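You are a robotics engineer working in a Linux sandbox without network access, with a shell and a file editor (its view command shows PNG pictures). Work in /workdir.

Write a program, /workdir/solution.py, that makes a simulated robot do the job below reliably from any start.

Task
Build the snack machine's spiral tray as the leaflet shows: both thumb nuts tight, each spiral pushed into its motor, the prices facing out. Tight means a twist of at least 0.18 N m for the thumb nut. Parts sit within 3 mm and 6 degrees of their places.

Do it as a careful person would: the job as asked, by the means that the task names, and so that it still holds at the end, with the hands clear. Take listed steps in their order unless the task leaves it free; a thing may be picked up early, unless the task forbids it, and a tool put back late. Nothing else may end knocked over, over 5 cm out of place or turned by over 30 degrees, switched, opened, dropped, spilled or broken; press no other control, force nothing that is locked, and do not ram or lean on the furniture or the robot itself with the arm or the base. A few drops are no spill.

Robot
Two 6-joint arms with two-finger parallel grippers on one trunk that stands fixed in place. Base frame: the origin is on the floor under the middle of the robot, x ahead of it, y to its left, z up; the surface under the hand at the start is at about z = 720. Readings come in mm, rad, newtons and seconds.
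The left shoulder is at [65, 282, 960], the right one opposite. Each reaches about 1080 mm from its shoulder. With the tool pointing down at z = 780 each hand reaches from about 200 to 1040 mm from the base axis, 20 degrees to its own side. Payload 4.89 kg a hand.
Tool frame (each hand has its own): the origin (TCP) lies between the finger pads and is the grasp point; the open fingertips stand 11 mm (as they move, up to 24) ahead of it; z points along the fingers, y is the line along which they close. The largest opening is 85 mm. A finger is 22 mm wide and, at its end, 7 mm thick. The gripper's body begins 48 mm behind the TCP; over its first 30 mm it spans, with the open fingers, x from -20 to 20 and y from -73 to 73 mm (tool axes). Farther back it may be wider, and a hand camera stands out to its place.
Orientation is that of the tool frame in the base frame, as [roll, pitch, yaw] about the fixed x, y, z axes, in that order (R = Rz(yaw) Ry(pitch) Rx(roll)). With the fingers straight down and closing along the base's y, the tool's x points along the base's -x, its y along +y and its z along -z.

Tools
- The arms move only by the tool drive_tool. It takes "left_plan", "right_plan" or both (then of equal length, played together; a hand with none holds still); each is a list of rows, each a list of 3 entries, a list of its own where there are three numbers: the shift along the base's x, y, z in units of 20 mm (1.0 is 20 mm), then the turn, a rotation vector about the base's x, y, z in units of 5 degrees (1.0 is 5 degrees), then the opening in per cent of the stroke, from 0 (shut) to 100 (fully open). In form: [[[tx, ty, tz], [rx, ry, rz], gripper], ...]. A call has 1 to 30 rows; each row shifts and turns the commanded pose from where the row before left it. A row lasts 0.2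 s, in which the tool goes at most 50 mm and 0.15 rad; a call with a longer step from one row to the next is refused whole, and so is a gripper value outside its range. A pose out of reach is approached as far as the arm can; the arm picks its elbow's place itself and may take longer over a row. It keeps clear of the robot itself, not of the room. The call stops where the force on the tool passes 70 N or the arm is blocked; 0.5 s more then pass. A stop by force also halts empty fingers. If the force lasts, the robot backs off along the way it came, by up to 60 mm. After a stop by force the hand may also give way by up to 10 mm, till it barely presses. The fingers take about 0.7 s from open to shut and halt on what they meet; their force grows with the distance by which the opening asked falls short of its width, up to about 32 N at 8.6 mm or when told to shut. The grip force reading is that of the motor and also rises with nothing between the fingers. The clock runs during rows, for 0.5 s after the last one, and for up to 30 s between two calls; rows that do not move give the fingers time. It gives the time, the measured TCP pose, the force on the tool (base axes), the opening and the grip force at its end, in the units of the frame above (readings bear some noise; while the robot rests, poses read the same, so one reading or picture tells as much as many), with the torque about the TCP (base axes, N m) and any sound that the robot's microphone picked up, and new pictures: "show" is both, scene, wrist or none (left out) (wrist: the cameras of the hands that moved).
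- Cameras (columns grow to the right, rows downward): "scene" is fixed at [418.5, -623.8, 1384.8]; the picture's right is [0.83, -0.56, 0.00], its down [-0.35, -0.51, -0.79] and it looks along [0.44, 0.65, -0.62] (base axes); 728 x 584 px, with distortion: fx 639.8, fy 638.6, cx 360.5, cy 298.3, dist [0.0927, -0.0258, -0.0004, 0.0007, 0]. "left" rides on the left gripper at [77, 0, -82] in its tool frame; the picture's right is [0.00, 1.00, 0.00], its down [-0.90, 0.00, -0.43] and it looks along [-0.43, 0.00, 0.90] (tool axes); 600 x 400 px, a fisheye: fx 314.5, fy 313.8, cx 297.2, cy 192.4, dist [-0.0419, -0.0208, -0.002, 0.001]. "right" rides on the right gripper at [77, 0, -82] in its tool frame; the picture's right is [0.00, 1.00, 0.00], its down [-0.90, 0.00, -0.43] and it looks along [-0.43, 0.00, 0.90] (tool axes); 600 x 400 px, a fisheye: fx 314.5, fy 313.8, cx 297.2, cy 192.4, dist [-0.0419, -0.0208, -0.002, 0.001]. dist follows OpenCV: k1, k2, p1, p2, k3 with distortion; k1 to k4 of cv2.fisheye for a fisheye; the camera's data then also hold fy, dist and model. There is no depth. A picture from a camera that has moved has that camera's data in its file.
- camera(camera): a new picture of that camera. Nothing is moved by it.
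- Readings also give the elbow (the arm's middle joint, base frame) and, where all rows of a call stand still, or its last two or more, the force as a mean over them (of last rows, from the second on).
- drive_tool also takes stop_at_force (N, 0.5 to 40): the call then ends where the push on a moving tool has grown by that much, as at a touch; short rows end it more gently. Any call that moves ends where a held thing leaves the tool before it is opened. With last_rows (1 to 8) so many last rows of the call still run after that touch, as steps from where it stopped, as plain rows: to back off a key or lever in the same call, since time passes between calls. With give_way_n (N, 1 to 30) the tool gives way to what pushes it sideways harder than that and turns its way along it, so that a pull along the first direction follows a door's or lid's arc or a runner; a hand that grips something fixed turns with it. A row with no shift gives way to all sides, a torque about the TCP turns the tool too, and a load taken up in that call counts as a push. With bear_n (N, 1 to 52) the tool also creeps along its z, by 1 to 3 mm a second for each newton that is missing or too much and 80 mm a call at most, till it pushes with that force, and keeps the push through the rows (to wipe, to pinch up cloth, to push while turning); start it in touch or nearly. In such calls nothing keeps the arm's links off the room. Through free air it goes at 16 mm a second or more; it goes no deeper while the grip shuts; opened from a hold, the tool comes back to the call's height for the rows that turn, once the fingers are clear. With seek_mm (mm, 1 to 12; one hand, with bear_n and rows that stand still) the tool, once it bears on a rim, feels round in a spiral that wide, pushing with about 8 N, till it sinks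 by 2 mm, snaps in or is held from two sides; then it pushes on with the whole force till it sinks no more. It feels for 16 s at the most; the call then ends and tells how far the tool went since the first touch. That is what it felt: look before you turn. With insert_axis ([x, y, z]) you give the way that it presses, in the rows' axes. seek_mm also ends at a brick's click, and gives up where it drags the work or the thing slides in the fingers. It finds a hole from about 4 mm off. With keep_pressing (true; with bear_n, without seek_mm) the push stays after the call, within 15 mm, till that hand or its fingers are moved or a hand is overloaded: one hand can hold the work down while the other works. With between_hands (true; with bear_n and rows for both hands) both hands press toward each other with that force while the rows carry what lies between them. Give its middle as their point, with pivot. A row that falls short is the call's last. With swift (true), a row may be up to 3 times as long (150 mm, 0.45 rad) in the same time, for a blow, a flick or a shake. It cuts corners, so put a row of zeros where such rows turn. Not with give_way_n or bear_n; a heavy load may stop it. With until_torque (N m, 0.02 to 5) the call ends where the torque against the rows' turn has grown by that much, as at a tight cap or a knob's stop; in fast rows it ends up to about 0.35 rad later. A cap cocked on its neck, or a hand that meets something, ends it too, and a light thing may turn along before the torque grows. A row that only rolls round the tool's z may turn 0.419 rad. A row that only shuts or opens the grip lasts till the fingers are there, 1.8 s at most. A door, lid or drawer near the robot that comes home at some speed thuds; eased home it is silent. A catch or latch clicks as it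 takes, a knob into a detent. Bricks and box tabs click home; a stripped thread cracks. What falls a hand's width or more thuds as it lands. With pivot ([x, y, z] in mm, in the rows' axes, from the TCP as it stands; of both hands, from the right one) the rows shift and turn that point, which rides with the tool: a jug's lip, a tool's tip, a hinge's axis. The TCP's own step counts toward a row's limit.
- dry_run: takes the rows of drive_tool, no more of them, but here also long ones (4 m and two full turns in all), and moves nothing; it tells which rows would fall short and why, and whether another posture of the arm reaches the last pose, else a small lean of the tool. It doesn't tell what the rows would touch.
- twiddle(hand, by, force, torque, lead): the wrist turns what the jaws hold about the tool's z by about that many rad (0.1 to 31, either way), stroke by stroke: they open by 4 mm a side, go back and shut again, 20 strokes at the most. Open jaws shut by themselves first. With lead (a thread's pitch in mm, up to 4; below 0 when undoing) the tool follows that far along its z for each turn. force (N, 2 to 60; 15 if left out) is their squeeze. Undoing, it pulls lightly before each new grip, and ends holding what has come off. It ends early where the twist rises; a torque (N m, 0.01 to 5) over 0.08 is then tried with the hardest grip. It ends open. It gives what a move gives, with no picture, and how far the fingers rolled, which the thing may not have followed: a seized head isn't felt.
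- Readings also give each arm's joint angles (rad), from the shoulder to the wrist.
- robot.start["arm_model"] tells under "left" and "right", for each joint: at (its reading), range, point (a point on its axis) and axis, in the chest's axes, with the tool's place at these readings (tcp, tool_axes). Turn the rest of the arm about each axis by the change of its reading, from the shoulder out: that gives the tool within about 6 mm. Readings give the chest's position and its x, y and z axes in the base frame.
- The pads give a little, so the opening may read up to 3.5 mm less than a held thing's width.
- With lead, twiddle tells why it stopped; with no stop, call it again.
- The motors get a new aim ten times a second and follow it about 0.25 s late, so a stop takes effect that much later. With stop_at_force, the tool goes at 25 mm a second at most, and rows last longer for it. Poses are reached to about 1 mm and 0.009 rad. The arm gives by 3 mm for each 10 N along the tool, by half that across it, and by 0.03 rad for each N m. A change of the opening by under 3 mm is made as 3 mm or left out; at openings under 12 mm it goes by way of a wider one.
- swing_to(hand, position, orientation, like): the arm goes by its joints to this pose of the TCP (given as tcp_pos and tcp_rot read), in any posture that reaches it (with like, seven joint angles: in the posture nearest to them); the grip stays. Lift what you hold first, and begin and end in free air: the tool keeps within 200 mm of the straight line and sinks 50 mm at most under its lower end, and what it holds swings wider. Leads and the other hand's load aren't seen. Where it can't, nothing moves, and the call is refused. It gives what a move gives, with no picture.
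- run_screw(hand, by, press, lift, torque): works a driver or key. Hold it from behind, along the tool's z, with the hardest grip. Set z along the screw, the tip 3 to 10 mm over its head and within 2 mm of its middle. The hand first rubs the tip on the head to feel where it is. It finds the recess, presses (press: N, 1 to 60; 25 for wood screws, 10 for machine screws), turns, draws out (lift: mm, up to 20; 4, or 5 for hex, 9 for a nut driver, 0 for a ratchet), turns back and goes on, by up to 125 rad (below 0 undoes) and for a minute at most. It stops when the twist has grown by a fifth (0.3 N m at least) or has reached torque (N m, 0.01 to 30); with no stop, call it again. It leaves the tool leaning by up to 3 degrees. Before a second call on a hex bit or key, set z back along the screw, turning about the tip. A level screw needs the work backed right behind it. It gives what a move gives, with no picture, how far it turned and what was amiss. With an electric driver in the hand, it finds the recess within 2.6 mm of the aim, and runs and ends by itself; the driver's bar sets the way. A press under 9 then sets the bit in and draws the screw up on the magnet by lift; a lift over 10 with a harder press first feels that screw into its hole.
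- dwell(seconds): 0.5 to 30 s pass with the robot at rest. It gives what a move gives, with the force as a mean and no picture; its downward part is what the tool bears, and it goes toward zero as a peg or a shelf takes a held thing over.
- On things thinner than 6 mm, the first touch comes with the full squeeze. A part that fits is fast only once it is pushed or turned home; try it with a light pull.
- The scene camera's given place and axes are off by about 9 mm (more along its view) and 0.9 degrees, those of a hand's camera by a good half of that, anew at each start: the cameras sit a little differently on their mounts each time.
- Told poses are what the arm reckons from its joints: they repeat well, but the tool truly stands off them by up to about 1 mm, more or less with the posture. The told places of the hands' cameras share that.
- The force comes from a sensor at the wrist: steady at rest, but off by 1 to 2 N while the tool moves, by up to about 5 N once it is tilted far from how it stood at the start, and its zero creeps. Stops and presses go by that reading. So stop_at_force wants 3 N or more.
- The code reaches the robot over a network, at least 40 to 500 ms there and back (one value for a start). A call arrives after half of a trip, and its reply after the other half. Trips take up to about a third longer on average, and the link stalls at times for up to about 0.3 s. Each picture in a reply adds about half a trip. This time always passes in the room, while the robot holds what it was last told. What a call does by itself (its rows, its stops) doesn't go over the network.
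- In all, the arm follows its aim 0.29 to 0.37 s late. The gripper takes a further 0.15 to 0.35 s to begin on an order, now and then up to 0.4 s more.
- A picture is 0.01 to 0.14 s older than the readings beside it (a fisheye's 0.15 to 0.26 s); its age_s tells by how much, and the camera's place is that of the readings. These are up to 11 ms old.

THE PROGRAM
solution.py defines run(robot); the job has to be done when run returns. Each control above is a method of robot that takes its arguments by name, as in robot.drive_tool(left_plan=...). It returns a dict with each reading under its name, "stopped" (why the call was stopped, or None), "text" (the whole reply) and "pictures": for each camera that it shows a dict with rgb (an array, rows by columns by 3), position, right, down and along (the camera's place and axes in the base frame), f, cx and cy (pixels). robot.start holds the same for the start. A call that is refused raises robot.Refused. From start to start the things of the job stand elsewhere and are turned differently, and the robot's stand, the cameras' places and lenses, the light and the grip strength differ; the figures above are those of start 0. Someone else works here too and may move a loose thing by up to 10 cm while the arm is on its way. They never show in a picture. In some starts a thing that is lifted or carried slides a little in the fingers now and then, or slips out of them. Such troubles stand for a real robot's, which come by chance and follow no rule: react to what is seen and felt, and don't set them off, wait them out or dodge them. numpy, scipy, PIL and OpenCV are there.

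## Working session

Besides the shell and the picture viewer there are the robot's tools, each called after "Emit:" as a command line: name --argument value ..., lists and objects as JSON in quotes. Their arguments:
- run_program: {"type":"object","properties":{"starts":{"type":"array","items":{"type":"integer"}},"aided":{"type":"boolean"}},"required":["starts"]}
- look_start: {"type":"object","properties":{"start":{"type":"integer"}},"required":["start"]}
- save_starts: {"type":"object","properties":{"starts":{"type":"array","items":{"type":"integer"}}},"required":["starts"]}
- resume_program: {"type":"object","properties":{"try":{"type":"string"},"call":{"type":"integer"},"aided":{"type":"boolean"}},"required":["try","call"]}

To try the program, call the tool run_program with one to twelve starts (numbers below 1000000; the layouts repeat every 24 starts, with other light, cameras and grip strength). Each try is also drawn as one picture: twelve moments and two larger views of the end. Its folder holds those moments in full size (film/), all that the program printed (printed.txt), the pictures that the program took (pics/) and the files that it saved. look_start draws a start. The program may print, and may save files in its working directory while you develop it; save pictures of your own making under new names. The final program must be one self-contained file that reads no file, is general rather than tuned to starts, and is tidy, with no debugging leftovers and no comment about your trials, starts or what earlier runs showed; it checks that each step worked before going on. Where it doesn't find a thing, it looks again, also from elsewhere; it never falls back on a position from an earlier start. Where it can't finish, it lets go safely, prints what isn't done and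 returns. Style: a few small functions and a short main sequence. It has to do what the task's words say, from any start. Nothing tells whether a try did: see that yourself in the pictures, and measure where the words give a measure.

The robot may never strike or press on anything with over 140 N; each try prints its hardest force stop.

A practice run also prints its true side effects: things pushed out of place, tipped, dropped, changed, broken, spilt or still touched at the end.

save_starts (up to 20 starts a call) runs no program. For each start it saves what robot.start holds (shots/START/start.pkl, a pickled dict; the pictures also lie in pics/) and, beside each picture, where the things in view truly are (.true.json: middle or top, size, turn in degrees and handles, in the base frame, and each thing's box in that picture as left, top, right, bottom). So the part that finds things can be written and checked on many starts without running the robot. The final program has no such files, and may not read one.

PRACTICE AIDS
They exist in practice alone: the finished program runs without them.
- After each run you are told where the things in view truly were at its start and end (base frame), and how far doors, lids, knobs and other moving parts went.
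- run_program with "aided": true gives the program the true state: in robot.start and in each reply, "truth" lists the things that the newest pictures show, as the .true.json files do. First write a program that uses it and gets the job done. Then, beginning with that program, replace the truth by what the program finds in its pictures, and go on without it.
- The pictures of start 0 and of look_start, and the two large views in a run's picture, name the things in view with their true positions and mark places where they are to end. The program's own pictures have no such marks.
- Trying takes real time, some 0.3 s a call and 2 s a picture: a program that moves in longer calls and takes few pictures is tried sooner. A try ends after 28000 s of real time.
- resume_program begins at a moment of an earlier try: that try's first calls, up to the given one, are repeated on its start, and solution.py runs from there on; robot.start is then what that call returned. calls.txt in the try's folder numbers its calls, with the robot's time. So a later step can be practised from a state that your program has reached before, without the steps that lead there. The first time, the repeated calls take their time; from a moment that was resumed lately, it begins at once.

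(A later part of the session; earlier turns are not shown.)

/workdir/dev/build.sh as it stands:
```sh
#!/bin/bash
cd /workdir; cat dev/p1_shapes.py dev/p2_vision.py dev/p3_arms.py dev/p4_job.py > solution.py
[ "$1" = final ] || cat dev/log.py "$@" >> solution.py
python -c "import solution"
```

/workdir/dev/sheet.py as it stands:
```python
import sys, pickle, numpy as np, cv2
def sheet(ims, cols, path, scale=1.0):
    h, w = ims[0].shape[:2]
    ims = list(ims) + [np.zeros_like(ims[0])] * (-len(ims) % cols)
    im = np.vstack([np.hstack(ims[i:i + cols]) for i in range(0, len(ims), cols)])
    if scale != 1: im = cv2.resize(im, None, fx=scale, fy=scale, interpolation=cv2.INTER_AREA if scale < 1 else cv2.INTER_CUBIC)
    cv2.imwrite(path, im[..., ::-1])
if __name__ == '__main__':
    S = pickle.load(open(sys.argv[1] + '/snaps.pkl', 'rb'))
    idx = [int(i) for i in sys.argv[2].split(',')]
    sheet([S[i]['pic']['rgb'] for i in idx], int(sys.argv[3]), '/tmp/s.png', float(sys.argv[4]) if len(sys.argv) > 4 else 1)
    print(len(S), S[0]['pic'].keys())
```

```bash
cd /workdir && dev/build.sh && cat dev/p2_vision.py; cat dev/rv.py; cat dev/resume.sh; ls runs
```

```text
# ---------------------------------------------------------------- seeing

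# Log of red over green, of blue over green and of green, against the table top: middle, spread.
COLOURS = {'pale': ((0, 0.03, 0.05), (0.08, 0.08, 0.5)), 'steel': ((-0.04, 0.11, 0.05), (0.06, 0.06, 0.7)),
           'slate': ((-0.09, 0.15, -0.3), (0.06, 0.07, 0.4)), 'black': ((0.03, 0.02, -1.1), (0.25, 0.3, 0.55)),
           'dark': ((0.1, -0.08, -1.6), (0.4, 0.4, 0.6)),
           'print': ((0, 0.05, -0.6), (0.15, 0.15, 0.5)), 'label': ((0, 0.03, -0.35), (0.14, 0.14, 0.7)),
           'wood': ((0.26, -0.5, -0.65), (0.06, 0.13, 0.6)), 'red': ((0.6, -0.05, -0.9), (0.3, 0.15, 0.5)),
           'blue': ((-0.45, 0.47, -0.6), (0.3, 0.2, 0.5)), 'purple': ((0.5, 0.48, -0.85), (0.2, 0.2, 0.5)),
           'orange': ((0.48, -0.55, -0.3), (0.09, 0.3, 0.5)), 'green': ((-0.58, -0.2, -0.25), (0.25, 0.15, 0.5))}


def likeness(shades, colour):
    middle, spread = np.float32(COLOURS[colour])
    return np.exp((shades - middle) ** 2 @ (-0.5 / spread ** 2))


def sample(image, pixels):
    pixels = np.float32(pixels)
    return cv2.remap(image, pixels[..., 0], pixels[..., 1], cv2.INTER_CUBIC, borderMode=cv2.BORDER_REPLICATE)


class Shot:
    """A picture of a hand camera. The mount is the camera's true pose in its told frame."""

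    def __init__(self, picture, tool, gap, mount):
        self.told = pose(picture['position'])
        self.told[:3, :3] = Rotation.from_matrix(np.array([picture[k] for k in ('right', 'down', 'along')]).T).as_matrix()
        self.camera, self.tool, self.fingers = self.told @ mount, tool, hand_boxes(gap)[:9] + [[-1], [1]]
        self.focal, self.centre = np.array([picture['f'], picture['fy']]), np.array([picture['cx'], picture['cy']])
        self.lens = np.r_[picture['dist'][::-1], 1]
        self.rgb = cv2.GaussianBlur(np.float32(picture['rgb']), (0, 0), 0.6)
        self.table = 0
        shades = self.shades(self.rgb[::3, ::3]).reshape(-1, 3)
        red, blue, green = shades.T
        top = (blue - red > -0.5) & (blue < -0.03) & (abs(red) < 0.25) & (green > 4.4)
        self.table = np.median(shades[top] if top.any() else shades, axis=0)

    def shades(self, rgb):
        """Colours of this picture in the terms of COLOURS."""
        return np.log(rgb.clip(0) + 10) @ np.float32([[1, 0, 0], [-1, -1, 1], [0, 1, 0]]) - self.table

    def project(self, points):
        local = (points - self.camera[:3, 3]) @ self.camera[:3, :3]
        radius = norm(local[..., :2], axis=-1, keepdims=True) + 1e-9
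        angle = np.arctan2(radius, local[..., 2:]).clip(0, 1.3)
        return local[..., :2] / radius * angle * np.polyval(self.lens, angle ** 2) * self.focal + self.centre

    def sees(self, points, things=()):
        """Which points are in the picture and hidden neither by the fingers nor by the things."""
        eye, pixels = self.camera[:3, 3], self.project(points)
        seen = ((pixels > 3) & (pixels < np.array(self.rgb.shape[1::-1]) - 4)).all(1)
        seen &= norm((pixels - self.centre) / self.focal, axis=1) < 0.93
        for frame, boxes in [(self.tool, self.fingers)] + [(t.pose, t.kind.boxes) for t in things]:
            back = inv(frame)
            seen[seen] = ~shaded(apply(back, eye), apply(back, points[seen]), boxes)
        return seen

    def shows(self, thing, places, normals, others):
        """Which samples on the thing are in view: one of their faces must face the camera."""
        points = apply(thing.pose, places)
        faces = normals.reshape(len(points), -1, 3) @ thing.pose[:3, :3].T
        shown = ((unit(self.camera[:3, 3] - points)[:, None] * faces).sum(2) > 0.15).any(1)
        if thing.kind.holder and abs(thing.pose[2, 2]) > 0.9:
            shown &= points[:, 2] > TABLE + thing.kind.holder
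        shown[shown] = self.sees(points[shown], others)
        return shown, points[shown]


def rounded(samples, eye):
    """Where the edge samples show: a rounded edge's outline shifts with the point of view."""
    rays, middle = unit(eye - samples[:, :3]), unit(samples[:, 6:9] + samples[:, 9:12])
    outline = unit(np.cross(samples[:, 3:6], rays))
    outline *= np.sign((outline * middle).sum(1, keepdims=True))
    inner = ((rays * samples[:, 6:9]).sum(1) > 0.1) & ((rays * samples[:, 9:12]).sum(1) > 0.1)
    return samples[:, :3] + samples[:, 14:] * (outline - middle) * ~inner[:, None]


def edge_marks(shot, thing, others, slack):
    """Searches the picture across each visible edge sample of the thing.

    Returns how the samples move in the picture as the thing does, the offsets searched, the
    strength of an edge at each offset, and how far off an edge may be, all in pixels.
    """
    samples = thing.kind.edges[shot.shows(thing, thing.kind.edges[:, :3], thing.kind.edges[:, 6:12], others)[0]]
    if not len(samples):
        return None
    points = apply(thing.pose, rounded(samples, apply(inv(thing.pose), shot.camera[:3, 3])))
    pixels = shot.project(points)
    flow = np.stack([shot.project(points + 0.1 * axis) - pixels for axis in AXES], 2) * 10
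    along = unit(np.einsum('nij,nj->ni', flow, samples[:, 3:6] @ thing.pose[:3, :3].T))
    left = along[:, ::-1] * [1, -1]
    scale = shot.focal[0] / norm(points - shot.camera[:3, 3], axis=1)
    pixels += left * (samples[:, 13] * scale)[:, None]
    grain = max(1, scale.mean() / 1.8)
    reach = np.ceil(2 * slack * scale.mean() / grain + 3)
    steps = grain * np.arange(-reach, reach + 0.1, 0.5)
    rows = pixels[:, None] + steps[:, None] * left[:, None]
    profile = sum(sample(shot.rgb, rows + k * along[:, None]) for k in (-1.5, 0, 1.5)) / 3
    slope = (profile[:, 2:] - profile[:, :-2]) / (profile[:, 1:-1].mean(2, keepdims=True) + 60)
    rise = norm(slope, axis=2) * (slope.sum(2) * samples[:, 12:13] >= 0)
    before, here, after = rise[:, :-2], rise[:, 1:-1], rise[:, 2:]
    strength = ((here > before) & (here >= after)) * here ** 2 / (here ** 2 + 0.03 ** 2)
    places = steps[2:-2] + grain * (0.25 * (after - before) / (2 * here - before - after + 1e-9)).clip(-0.25, 0.25)
    push = np.einsum('ni,nij->nj', left, flow)
    motion = np.hstack([push, np.cross(points - thing.pose[:3, 3], push)])
    return motion, places, strength, np.hypot(slack * scale, 0.8 * grain)[:, None]


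def fit(shots, thing, spread, others=(), slack=3.0, axes=AXES):
    """Lays the thing's edges on the pictures, starting up to slack mm off.

    The spread says how freely it may shift (mm) and turn (rad) along and about the axes.
    Returns the fitted thing and the share of its edges that the pictures bear out.
    """
    step, firmness, share = np.zeros(6), np.array(spread, float) ** -2, 0.0
    for width in slack * np.array([1, 0.5, 0.2, 0]):
        here = Thing(thing.kind, nudged(thing.pose, step, axes))
        marks = [m for shot in shots if (m := edge_marks(shot, here, others, width)) is not None]
        if sum(len(m[0]) for m in marks) < 12:
            return thing, 0.0
        move = np.zeros(6)
        for _ in range(4):
            matrix, vector, found = np.diag(firmness), -firmness * step, []
            for motion, places, strength, tolerance in marks:
                motion = motion @ np.kron(np.eye(2), axes)
                weight = strength * np.exp(-0.5 * ((places - (motion @ move)[:, None]) / tolerance) ** 2)
                mass = weight.sum(1) + 0.2
                matrix += motion.T * (weight.sum(1) / mass) @ motion
                vector += motion.T @ ((weight * places).sum(1) / mass)
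                found.append(weight.max(1))
            move = np.linalg.solve(matrix, vector)
        step, found = step + move, np.concatenate(found)
        share = found.sum() / (len(found) + 10)
    return Thing(thing.kind, nudged(thing.pose, step, axes)), share


def paint_match(shots, thing, others=()):
    """How well the pictures show the thing's colours, from 0 to 1."""
    scores, weights = [], []
    for colour, samples in thing.kind.paint:
        shown = [(shot, shot.shows(thing, samples[:, :3], samples[:, 3:], others)[1]) for shot in shots]
        shades = [shot.shades(sample(shot.rgb, shot.project(seen)[None])[0]) for shot, seen in shown if len(seen)]
        if shades:
            scores.append(likeness(np.vstack(shades), colour).mean())
            weights.append(min(sum(map(len, shades)), 16))
    return np.exp(np.average(np.log(np.add(scores, 0.02)), weights=weights)) if scores else 0.0


CELL = 1.5
WORK_AREA = (490, 1200), (-510, 800)


class Overview:
    """The shots redrawn as plans of an area, each plan for things at one height."""

    def __init__(self, shots):
        self.shots = shots
        self.grid = np.stack(np.meshgrid(*[np.arange(*span, CELL) for span in WORK_AREA], [TABLE]), -1)[:, :, 0]

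    def plan(self, height, colours):
        """Images at that height: two of edges (with their direction doubled) and one for each colour."""
        coarse, sums = self.grid[::4, ::4] + height * Z, np.zeros((3 + len(colours), *self.grid.shape[:2]), np.float32)
        for shot in self.shots:
            rays = shot.camera[:3, 3] - coarse
            weight = shot.sees(coarse.reshape(-1, 3)).reshape(coarse.shape[:2]) * (200 * rays[..., 2] / (rays ** 2).sum(2)) ** 2
            left, top, width, depth = 4 * np.array(cv2.boundingRect(np.uint8(weight > 0.03)))
            part = sums[:, top:top + depth, left:left + width]
            if part.size:
                enlarge = np.array([[4, 0, -left], [0, 4, -top]], float)
                weight, pixels = (cv2.warpAffine(np.float32(image), enlarge, part.shape[:0:-1], borderMode=cv2.BORDER_REPLICATE)
                                  for image in (weight, shot.project(coarse)))
                rgb = sample(shot.rgb, pixels)
                tone, shades = np.log(rgb.clip(0) + 60), shot.shades(rgb)
                slope = cv2.Sobel(tone, -1, 1, 0, scale=0.125) + 1j * cv2.Sobel(tone, -1, 0, 1, scale=0.125)
                edges = np.einsum('ijk,ijk->ij', slope, slope)
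                edges /= abs(edges) + 0.03 ** 2
                part += weight * np.stack([np.ones_like(weight), edges.real, edges.imag] + [likeness(shades, c) for c in colours])
        return sums[1:] / (sums[0] + 0.02)

    def guesses(self, kind, rest, others=()):
        """Yields the likeliest things of a kind that lie in that way, clear of the others (tray first)."""
        level, edges = kind.sketch or (kind.half_height(rest), kind.edges)
        middle = kind.half_height(rest) + kind.rack * (rest is UPRIGHT)
        height, turn = round(middle + level), rest[:3, :3].T
        edges = np.hstack([edges[:, :3] @ turn, edges[:, 3:6] @ turn])
        edges = edges[(abs(edges[:, 2] - level) < 2.1) & (abs(edges[:, 5]) < 0.1)]
        edges = edges[::len(edges) // 50 + 1]
        tops = [(colour, samples[(samples[:, 3:] @ turn)[:, 2] > 0.5, :3] @ turn) for colour, samples in kind.paint]
        tops = [(colour, top) for colour, top in tops if len(top)]
        radius = int(norm(kind.size) / 2 / CELL) + 10
        images = [np.pad(image, radius) for image in self.plan(height, [colour for colour, _ in tops])]
        stride = 1 + radius // 70
        grid, (rows, columns) = self.grid[::stride, ::stride] + middle * Z, self.grid.shape[:2]
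        best, yaws = np.full(grid.shape[:2], -9.0), np.zeros(grid.shape[:2])
        for yaw in np.arange(*kind.yaws, min(9, 150 * stride / radius)):
            spin, score = np.exp(1j * np.radians(yaw)), np.zeros(best.shape, np.float32)
            across = -((edges[:, 3] + 1j * edges[:, 4]) * spin) ** 2
            terms = [(edges, across.real), (edges, across.imag)] + [(top, np.ones(len(top))) for _, top in tops]
            for image, (points, values) in zip(images, terms):
                for spot, value in zip((points[:, 0] + 1j * points[:, 1]) * spin / CELL, values):
                    row, column = radius + round(spot.imag), radius + round(spot.real)
                    score += np.float32(value / len(points)) * image[row:row + rows:stride, column:column + columns:stride]
            yaws[score > best], best = yaw, np.maximum(best, score)
        while best.max() > -9:
            cell = np.unravel_index(best.argmax(), best.shape)
            guess = Thing(kind, pose(grid[cell], yaws[cell]) @ rest)
            near = (abs(apply(inv(guess.pose), grid)) < 0.25 * kind.size + 5).all(2)
            best[near] = -9
            if others and lies_on(others[0], guess):
                guess.pose[2, 3] = TABLE + FLOOR + kind.half_height(rest)
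                if kind.holder and rest is UPRIGHT:
                    continue
            if not any(overlaps(guess, other) for other in others):
                yield guess


# How freely a fit may shift and turn a thing.
LYING, LEANING = (8, 8, 0.5, 0.002, 0.002, 0.15), (8, 8, 5, 0.1, 0.1, 0.15)
SURE, DOUBTFUL = 0.54, 0.33


def best_shots(shots, thing, others, count=5):
    """The shots that show the most of the thing, and largest."""
    def worth(shot):
        edges = thing.kind.edges[::3]
        points = shot.shows(thing, edges[:, :3], edges[:, 6:12], others)[1]
        return (norm(points - shot.camera[:3, 3], axis=1) ** -3).sum()
    return sorted(shots, key=worth)[-count:]


def judge(shots, thing, spread, others=(), slack=4.0):
    """Fits the thing and scores the fit by its edges and its colours."""
    thing, share = fit(shots, thing, spread, others, slack)
    return thing, share * paint_match(shots, thing, others) ** 0.5


def identify(shots, guess, others):
    """Fits a thing near the guess, every way round. Returns the best fit and its score."""
    kind, shots = guess.kind, best_shots(shots, guess, others)
    spread = LEANING if kind is SPIRAL else LYING
    fits = [judge(shots, Thing(kind, guess.pose @ look), spread, others) for look in kind.looks]
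    best = max(fits, key=lambda f: f[1] * (0.8 if f[0].pose[2, 2] < -0.9 and kind is not SPIRAL else 1))
    fits = [judge(shots, Thing(kind, best[0].pose @ slip), spread, others) for slip in kind.slips]
    thing, score = max([best] + fits, key=lambda f: f[1])
    leaning, better = judge(shots, thing, LEANING, others)
    return (leaning, better) if better > 1.12 * score else (thing, score)


def lies_on(tray, thing):
    return (abs(apply(inv(tray.pose), thing.pose[:3, 3])[:2]) < TRAY.size[:2] / 2).all()


def overlaps(thing, other):
    core = (thing.kind.size / 2 - 3.5).clip(0)
    inner = apply(inv(other.pose) @ thing.pose, thing.kind.skin[::7].clip(-core, core))
    return other.kind is not TRAY and distance(inner, other.kind.boxes) == 0


def among(thing, things):
    return any(t.kind is thing.kind and norm(offset(t.pose, thing.pose)[:3]) < 6 for t in things)


def detect(overview, kind, count, others, expected, refuted=()):
    """Up to that many things of a kind, the surest first. Looks first where they are expected."""
    found, taken = [], list(others)
    guesses = [islice(overview.guesses(kind, rest, taken), 3 * count + 6) for rest in kind.rests]
    for guess in chain([t for t in expected if t.kind is kind], *guesses) if count else ():
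        thing, score = identify(overview.shots, guess, others)
        score += -0.1 if among(thing, refuted) else 0.1 * among(thing, expected)
        found.append((thing, score))
        if score > SURE and not any(overlaps(thing, other) for other in taken):
            taken.append(thing)
        if len(taken) == len(others) + count:
            break
    kept = []
    for thing, score in sorted(found, key=lambda f: -f[1]):
        if score > DOUBTFUL and not any(overlaps(thing, other) for other in kept + others):
            kept.append(thing)
    return kept[:count]


def find_tray(shots):
    """The tray as the first shot that shows it well has it, or None."""
    for shot in sorted(shots, key=lambda shot: -likeness(shot.shades(shot.rgb), 'slate').sum()):
        for guess in islice(Overview([shot]).guesses(TRAY, UPRIGHT), 3):
            tray, score = judge([shot], guess, (10, 10, 10, 0.01, 0.01, 0.05), slack=8)
            if score > DOUBTFUL:
                return tray
    return None


def find_racks(overview, tray):
    """Points that fill the room of the wooden racks."""
    wood = np.uint8(overview.plan(8, ['wood'])[2] > 0.3)
    wood = cv2.morphologyEx(wood, cv2.MORPH_OPEN, np.ones((3, 3), np.uint8))
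    points = overview.grid[::2, ::2][wood[::2, ::2] > 0]
    points = points[(abs(apply(inv(tray.pose), points))[:, :2] > TRAY.size[:2] / 2).any(1)]
    return np.vstack([points + 6 * Z, points + 16 * Z])


def calibrate(shots, tray):
    """The camera's mount from several shots of the tray, and the tray's pose."""
    points, guess = TRAY.edges[::5, :3], np.zeros(9)

    def split(values):
        return nudged(UPRIGHT, values[:6] * [1, 1, 1, 0.005, 0.005, 0.005]), nudged(
            tray.pose, np.r_[values[6:8], TABLE - tray.pose[2, 3], 0, 0, 0.005 * values[8]])

    def misses(values):
        mount, frame = split(values)
        for shot in shots:
            shot.camera = shot.told @ mount
        return np.concatenate([(shot.project(apply(frame, seen)) - pixels).ravel()
                               for shot, seen, pixels in sights] + [0.1 * values[:6]])

    for slack, lean in ((9, 0.001), (4, 0.002), (2, 0.01)):
        sights = []
        for shot in shots:
            seen, share = fit([shot], Thing(TRAY, split(guess)[1]), (10, 10, 10, lean, lean, 0.03), slack=slack)
            shown = points[shot.sees(apply(seen.pose, points))]
            sights.append((shot, shown, shot.project(apply(seen.pose, shown))))
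        guess = least_squares(misses, guess, loss='cauchy').x
        residual = misses(guess)
    return *split(guess), np.median(abs(residual))

import sys, glob, pickle, json, time, os, copy
sys.path.insert(0, 'dev')
exec(''.join(open('dev/%s.py' % f).read() for f in ('p1_shapes', 'p2_vision', 'p3_arms', 'p4_job')))
from sheet import sheet
np.set_printoptions(precision=2, suppress=True, linewidth=170)
KINDS = {k.name: k for k in [TRAY, LEAFLET, MOTOR, BAR, NUT, SPIRAL, DIVIDER, *TAGS.values()]}
def yawof(T): return np.degrees(np.arctan2(T[1, 0], T[0, 0]))
def show(t): return '%s %s yaw %.1f up %s' % (t.kind.name, t.pose[:3, 3], yawof(t.pose), t.pose[2, :3])
def deg(o): return o * [1, 1, 1, 57.3, 57.3, 57.3]
class Run:
    def __init__(s, d):
        s.d = d if '/' in d else glob.glob('runs/' + d + '*')[0]; s.S = pickle.load(open(s.d + '/shots.pkl', 'rb'))
        s.files = sorted((f for f in glob.glob(s.d + '/pics/*.png') if not os.path.basename(f).startswith('000')), key=lambda f: int(os.path.basename(f).split('_')[0]))[-len(s.S):]
        s.states = sorted(glob.glob(s.d + '/state*.pkl')); s.mounts = pickle.load(open(s.states[-1], 'rb'))['mounts']
    def shot(s, p):
        c, cam, told, tool, gap, side = s.S[p - 1]; f = s.files[p - 1]; J = json.load(open(f[:-3] + 'json'))
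        J['rgb'] = cv2.imread(f)[..., ::-1].copy(); sh = Shot(J, tool, gap, s.mounts[side == 'right']); sh.raw, sh.side, sh.gap, sh.J = J['rgb'], side, gap, J
        return sh
    def bench(s, n):
        st = pickle.load(open(s.d + '/state%02d.pkl' % n, 'rb'))
        class R: start = pickle.load(open('shots/0/start.pkl', 'rb'))
        b = Bench(R); b.tray, b.leaflet, b.racks = Thing(TRAY, st['tray']), Thing(LEAFLET, st['leaflet']), st['racks']
        b.loose = [Thing(KINDS[k], T) for k, T in st['loose']]; b.fitted = [Thing(KINDS[k], T) for k, T in st['fitted']]
        return b
def draw(shot, things, k=1.5, others=()):
    im = cv2.resize(shot.raw, None, fx=k, fy=k, interpolation=cv2.INTER_CUBIC)
    for t in things:
        e = t.kind.edges; P = shot.shows(t, e[:, :3], e[:, 6:12], [o for o in things + list(others) if o is not t])[1]
        for q in (shot.project(P) + .5) * k - .5: cv2.circle(im, tuple(np.round(q * 16).astype(int)), 12, (255, 0, 255), -1, cv2.LINE_AA, 4)
    return im
def crop(shot, things, at, r=60, k=3, others=()):
    return cv2.getRectSubPix(draw(shot, things, k, others), (int(2 * r * k), int(2 * r * k)), tuple((shot.project(np.array(at, float)[None])[0] + .5) * k - .5))
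#!/bin/bash
# usage: dev/resume.sh runs/016_start0 05 [extra files] -> builds solution.py that goes on from that state; prints the call number
cd /workdir; python - "$1" "$2" <<'P'
import sys, pickle, base64
st = pickle.load(open('%s/state%s.pkl' % tuple(sys.argv[1:3]), 'rb'))
if '016_start0' in sys.argv[1]: st['calls'] -= 2
open('/tmp/resume.py', 'w').write('''
import base64 as _b
_ST = _pickle.loads(_b.b64decode(%r))
_state['calls'] = _ST['calls'] - 2
def prepare(b):
    K = {k.name: k for k in PARTS}
    b.tray, b.leaflet, b.racks = Thing(TRAY, _ST['tray']), Thing(LEAFLET, _ST['leaflet']), _ST['racks']
    b.loose = [Thing(K[k], T) for k, T in _ST['loose']]; b.fitted = [Thing(K[k], T) for k, T in _ST['fitted']]
    for t, (k, s) in zip(b.fitted, SEATS):
        if k not in (NUT, SPIRAL): t.pose = b.tray.pose @ s
    for a, m in zip(b.arms, _ST['mounts']): a.mount = m
''' % base64.b64encode(pickle.dumps(st)))
print('call', st['calls'])
P
shift; shift; dev/build.sh /tmp/resume.py "$@"
003_start0
004_start0
005_start0
006_start0
007_start1
007_start10
007_start11
007_start13
007_start14
007_start16
007_start19
007_start2
007_start22
007_start3
007_start4
007_start9
008_start0
009_start0
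010_start0
011_start0
012_start0
013_start0
014_start0
015_start0
016_start0
017_start0
018_start0
019_start0
020_start1
020_start10
020_start13
020_start19
020_start4
020_start9
```

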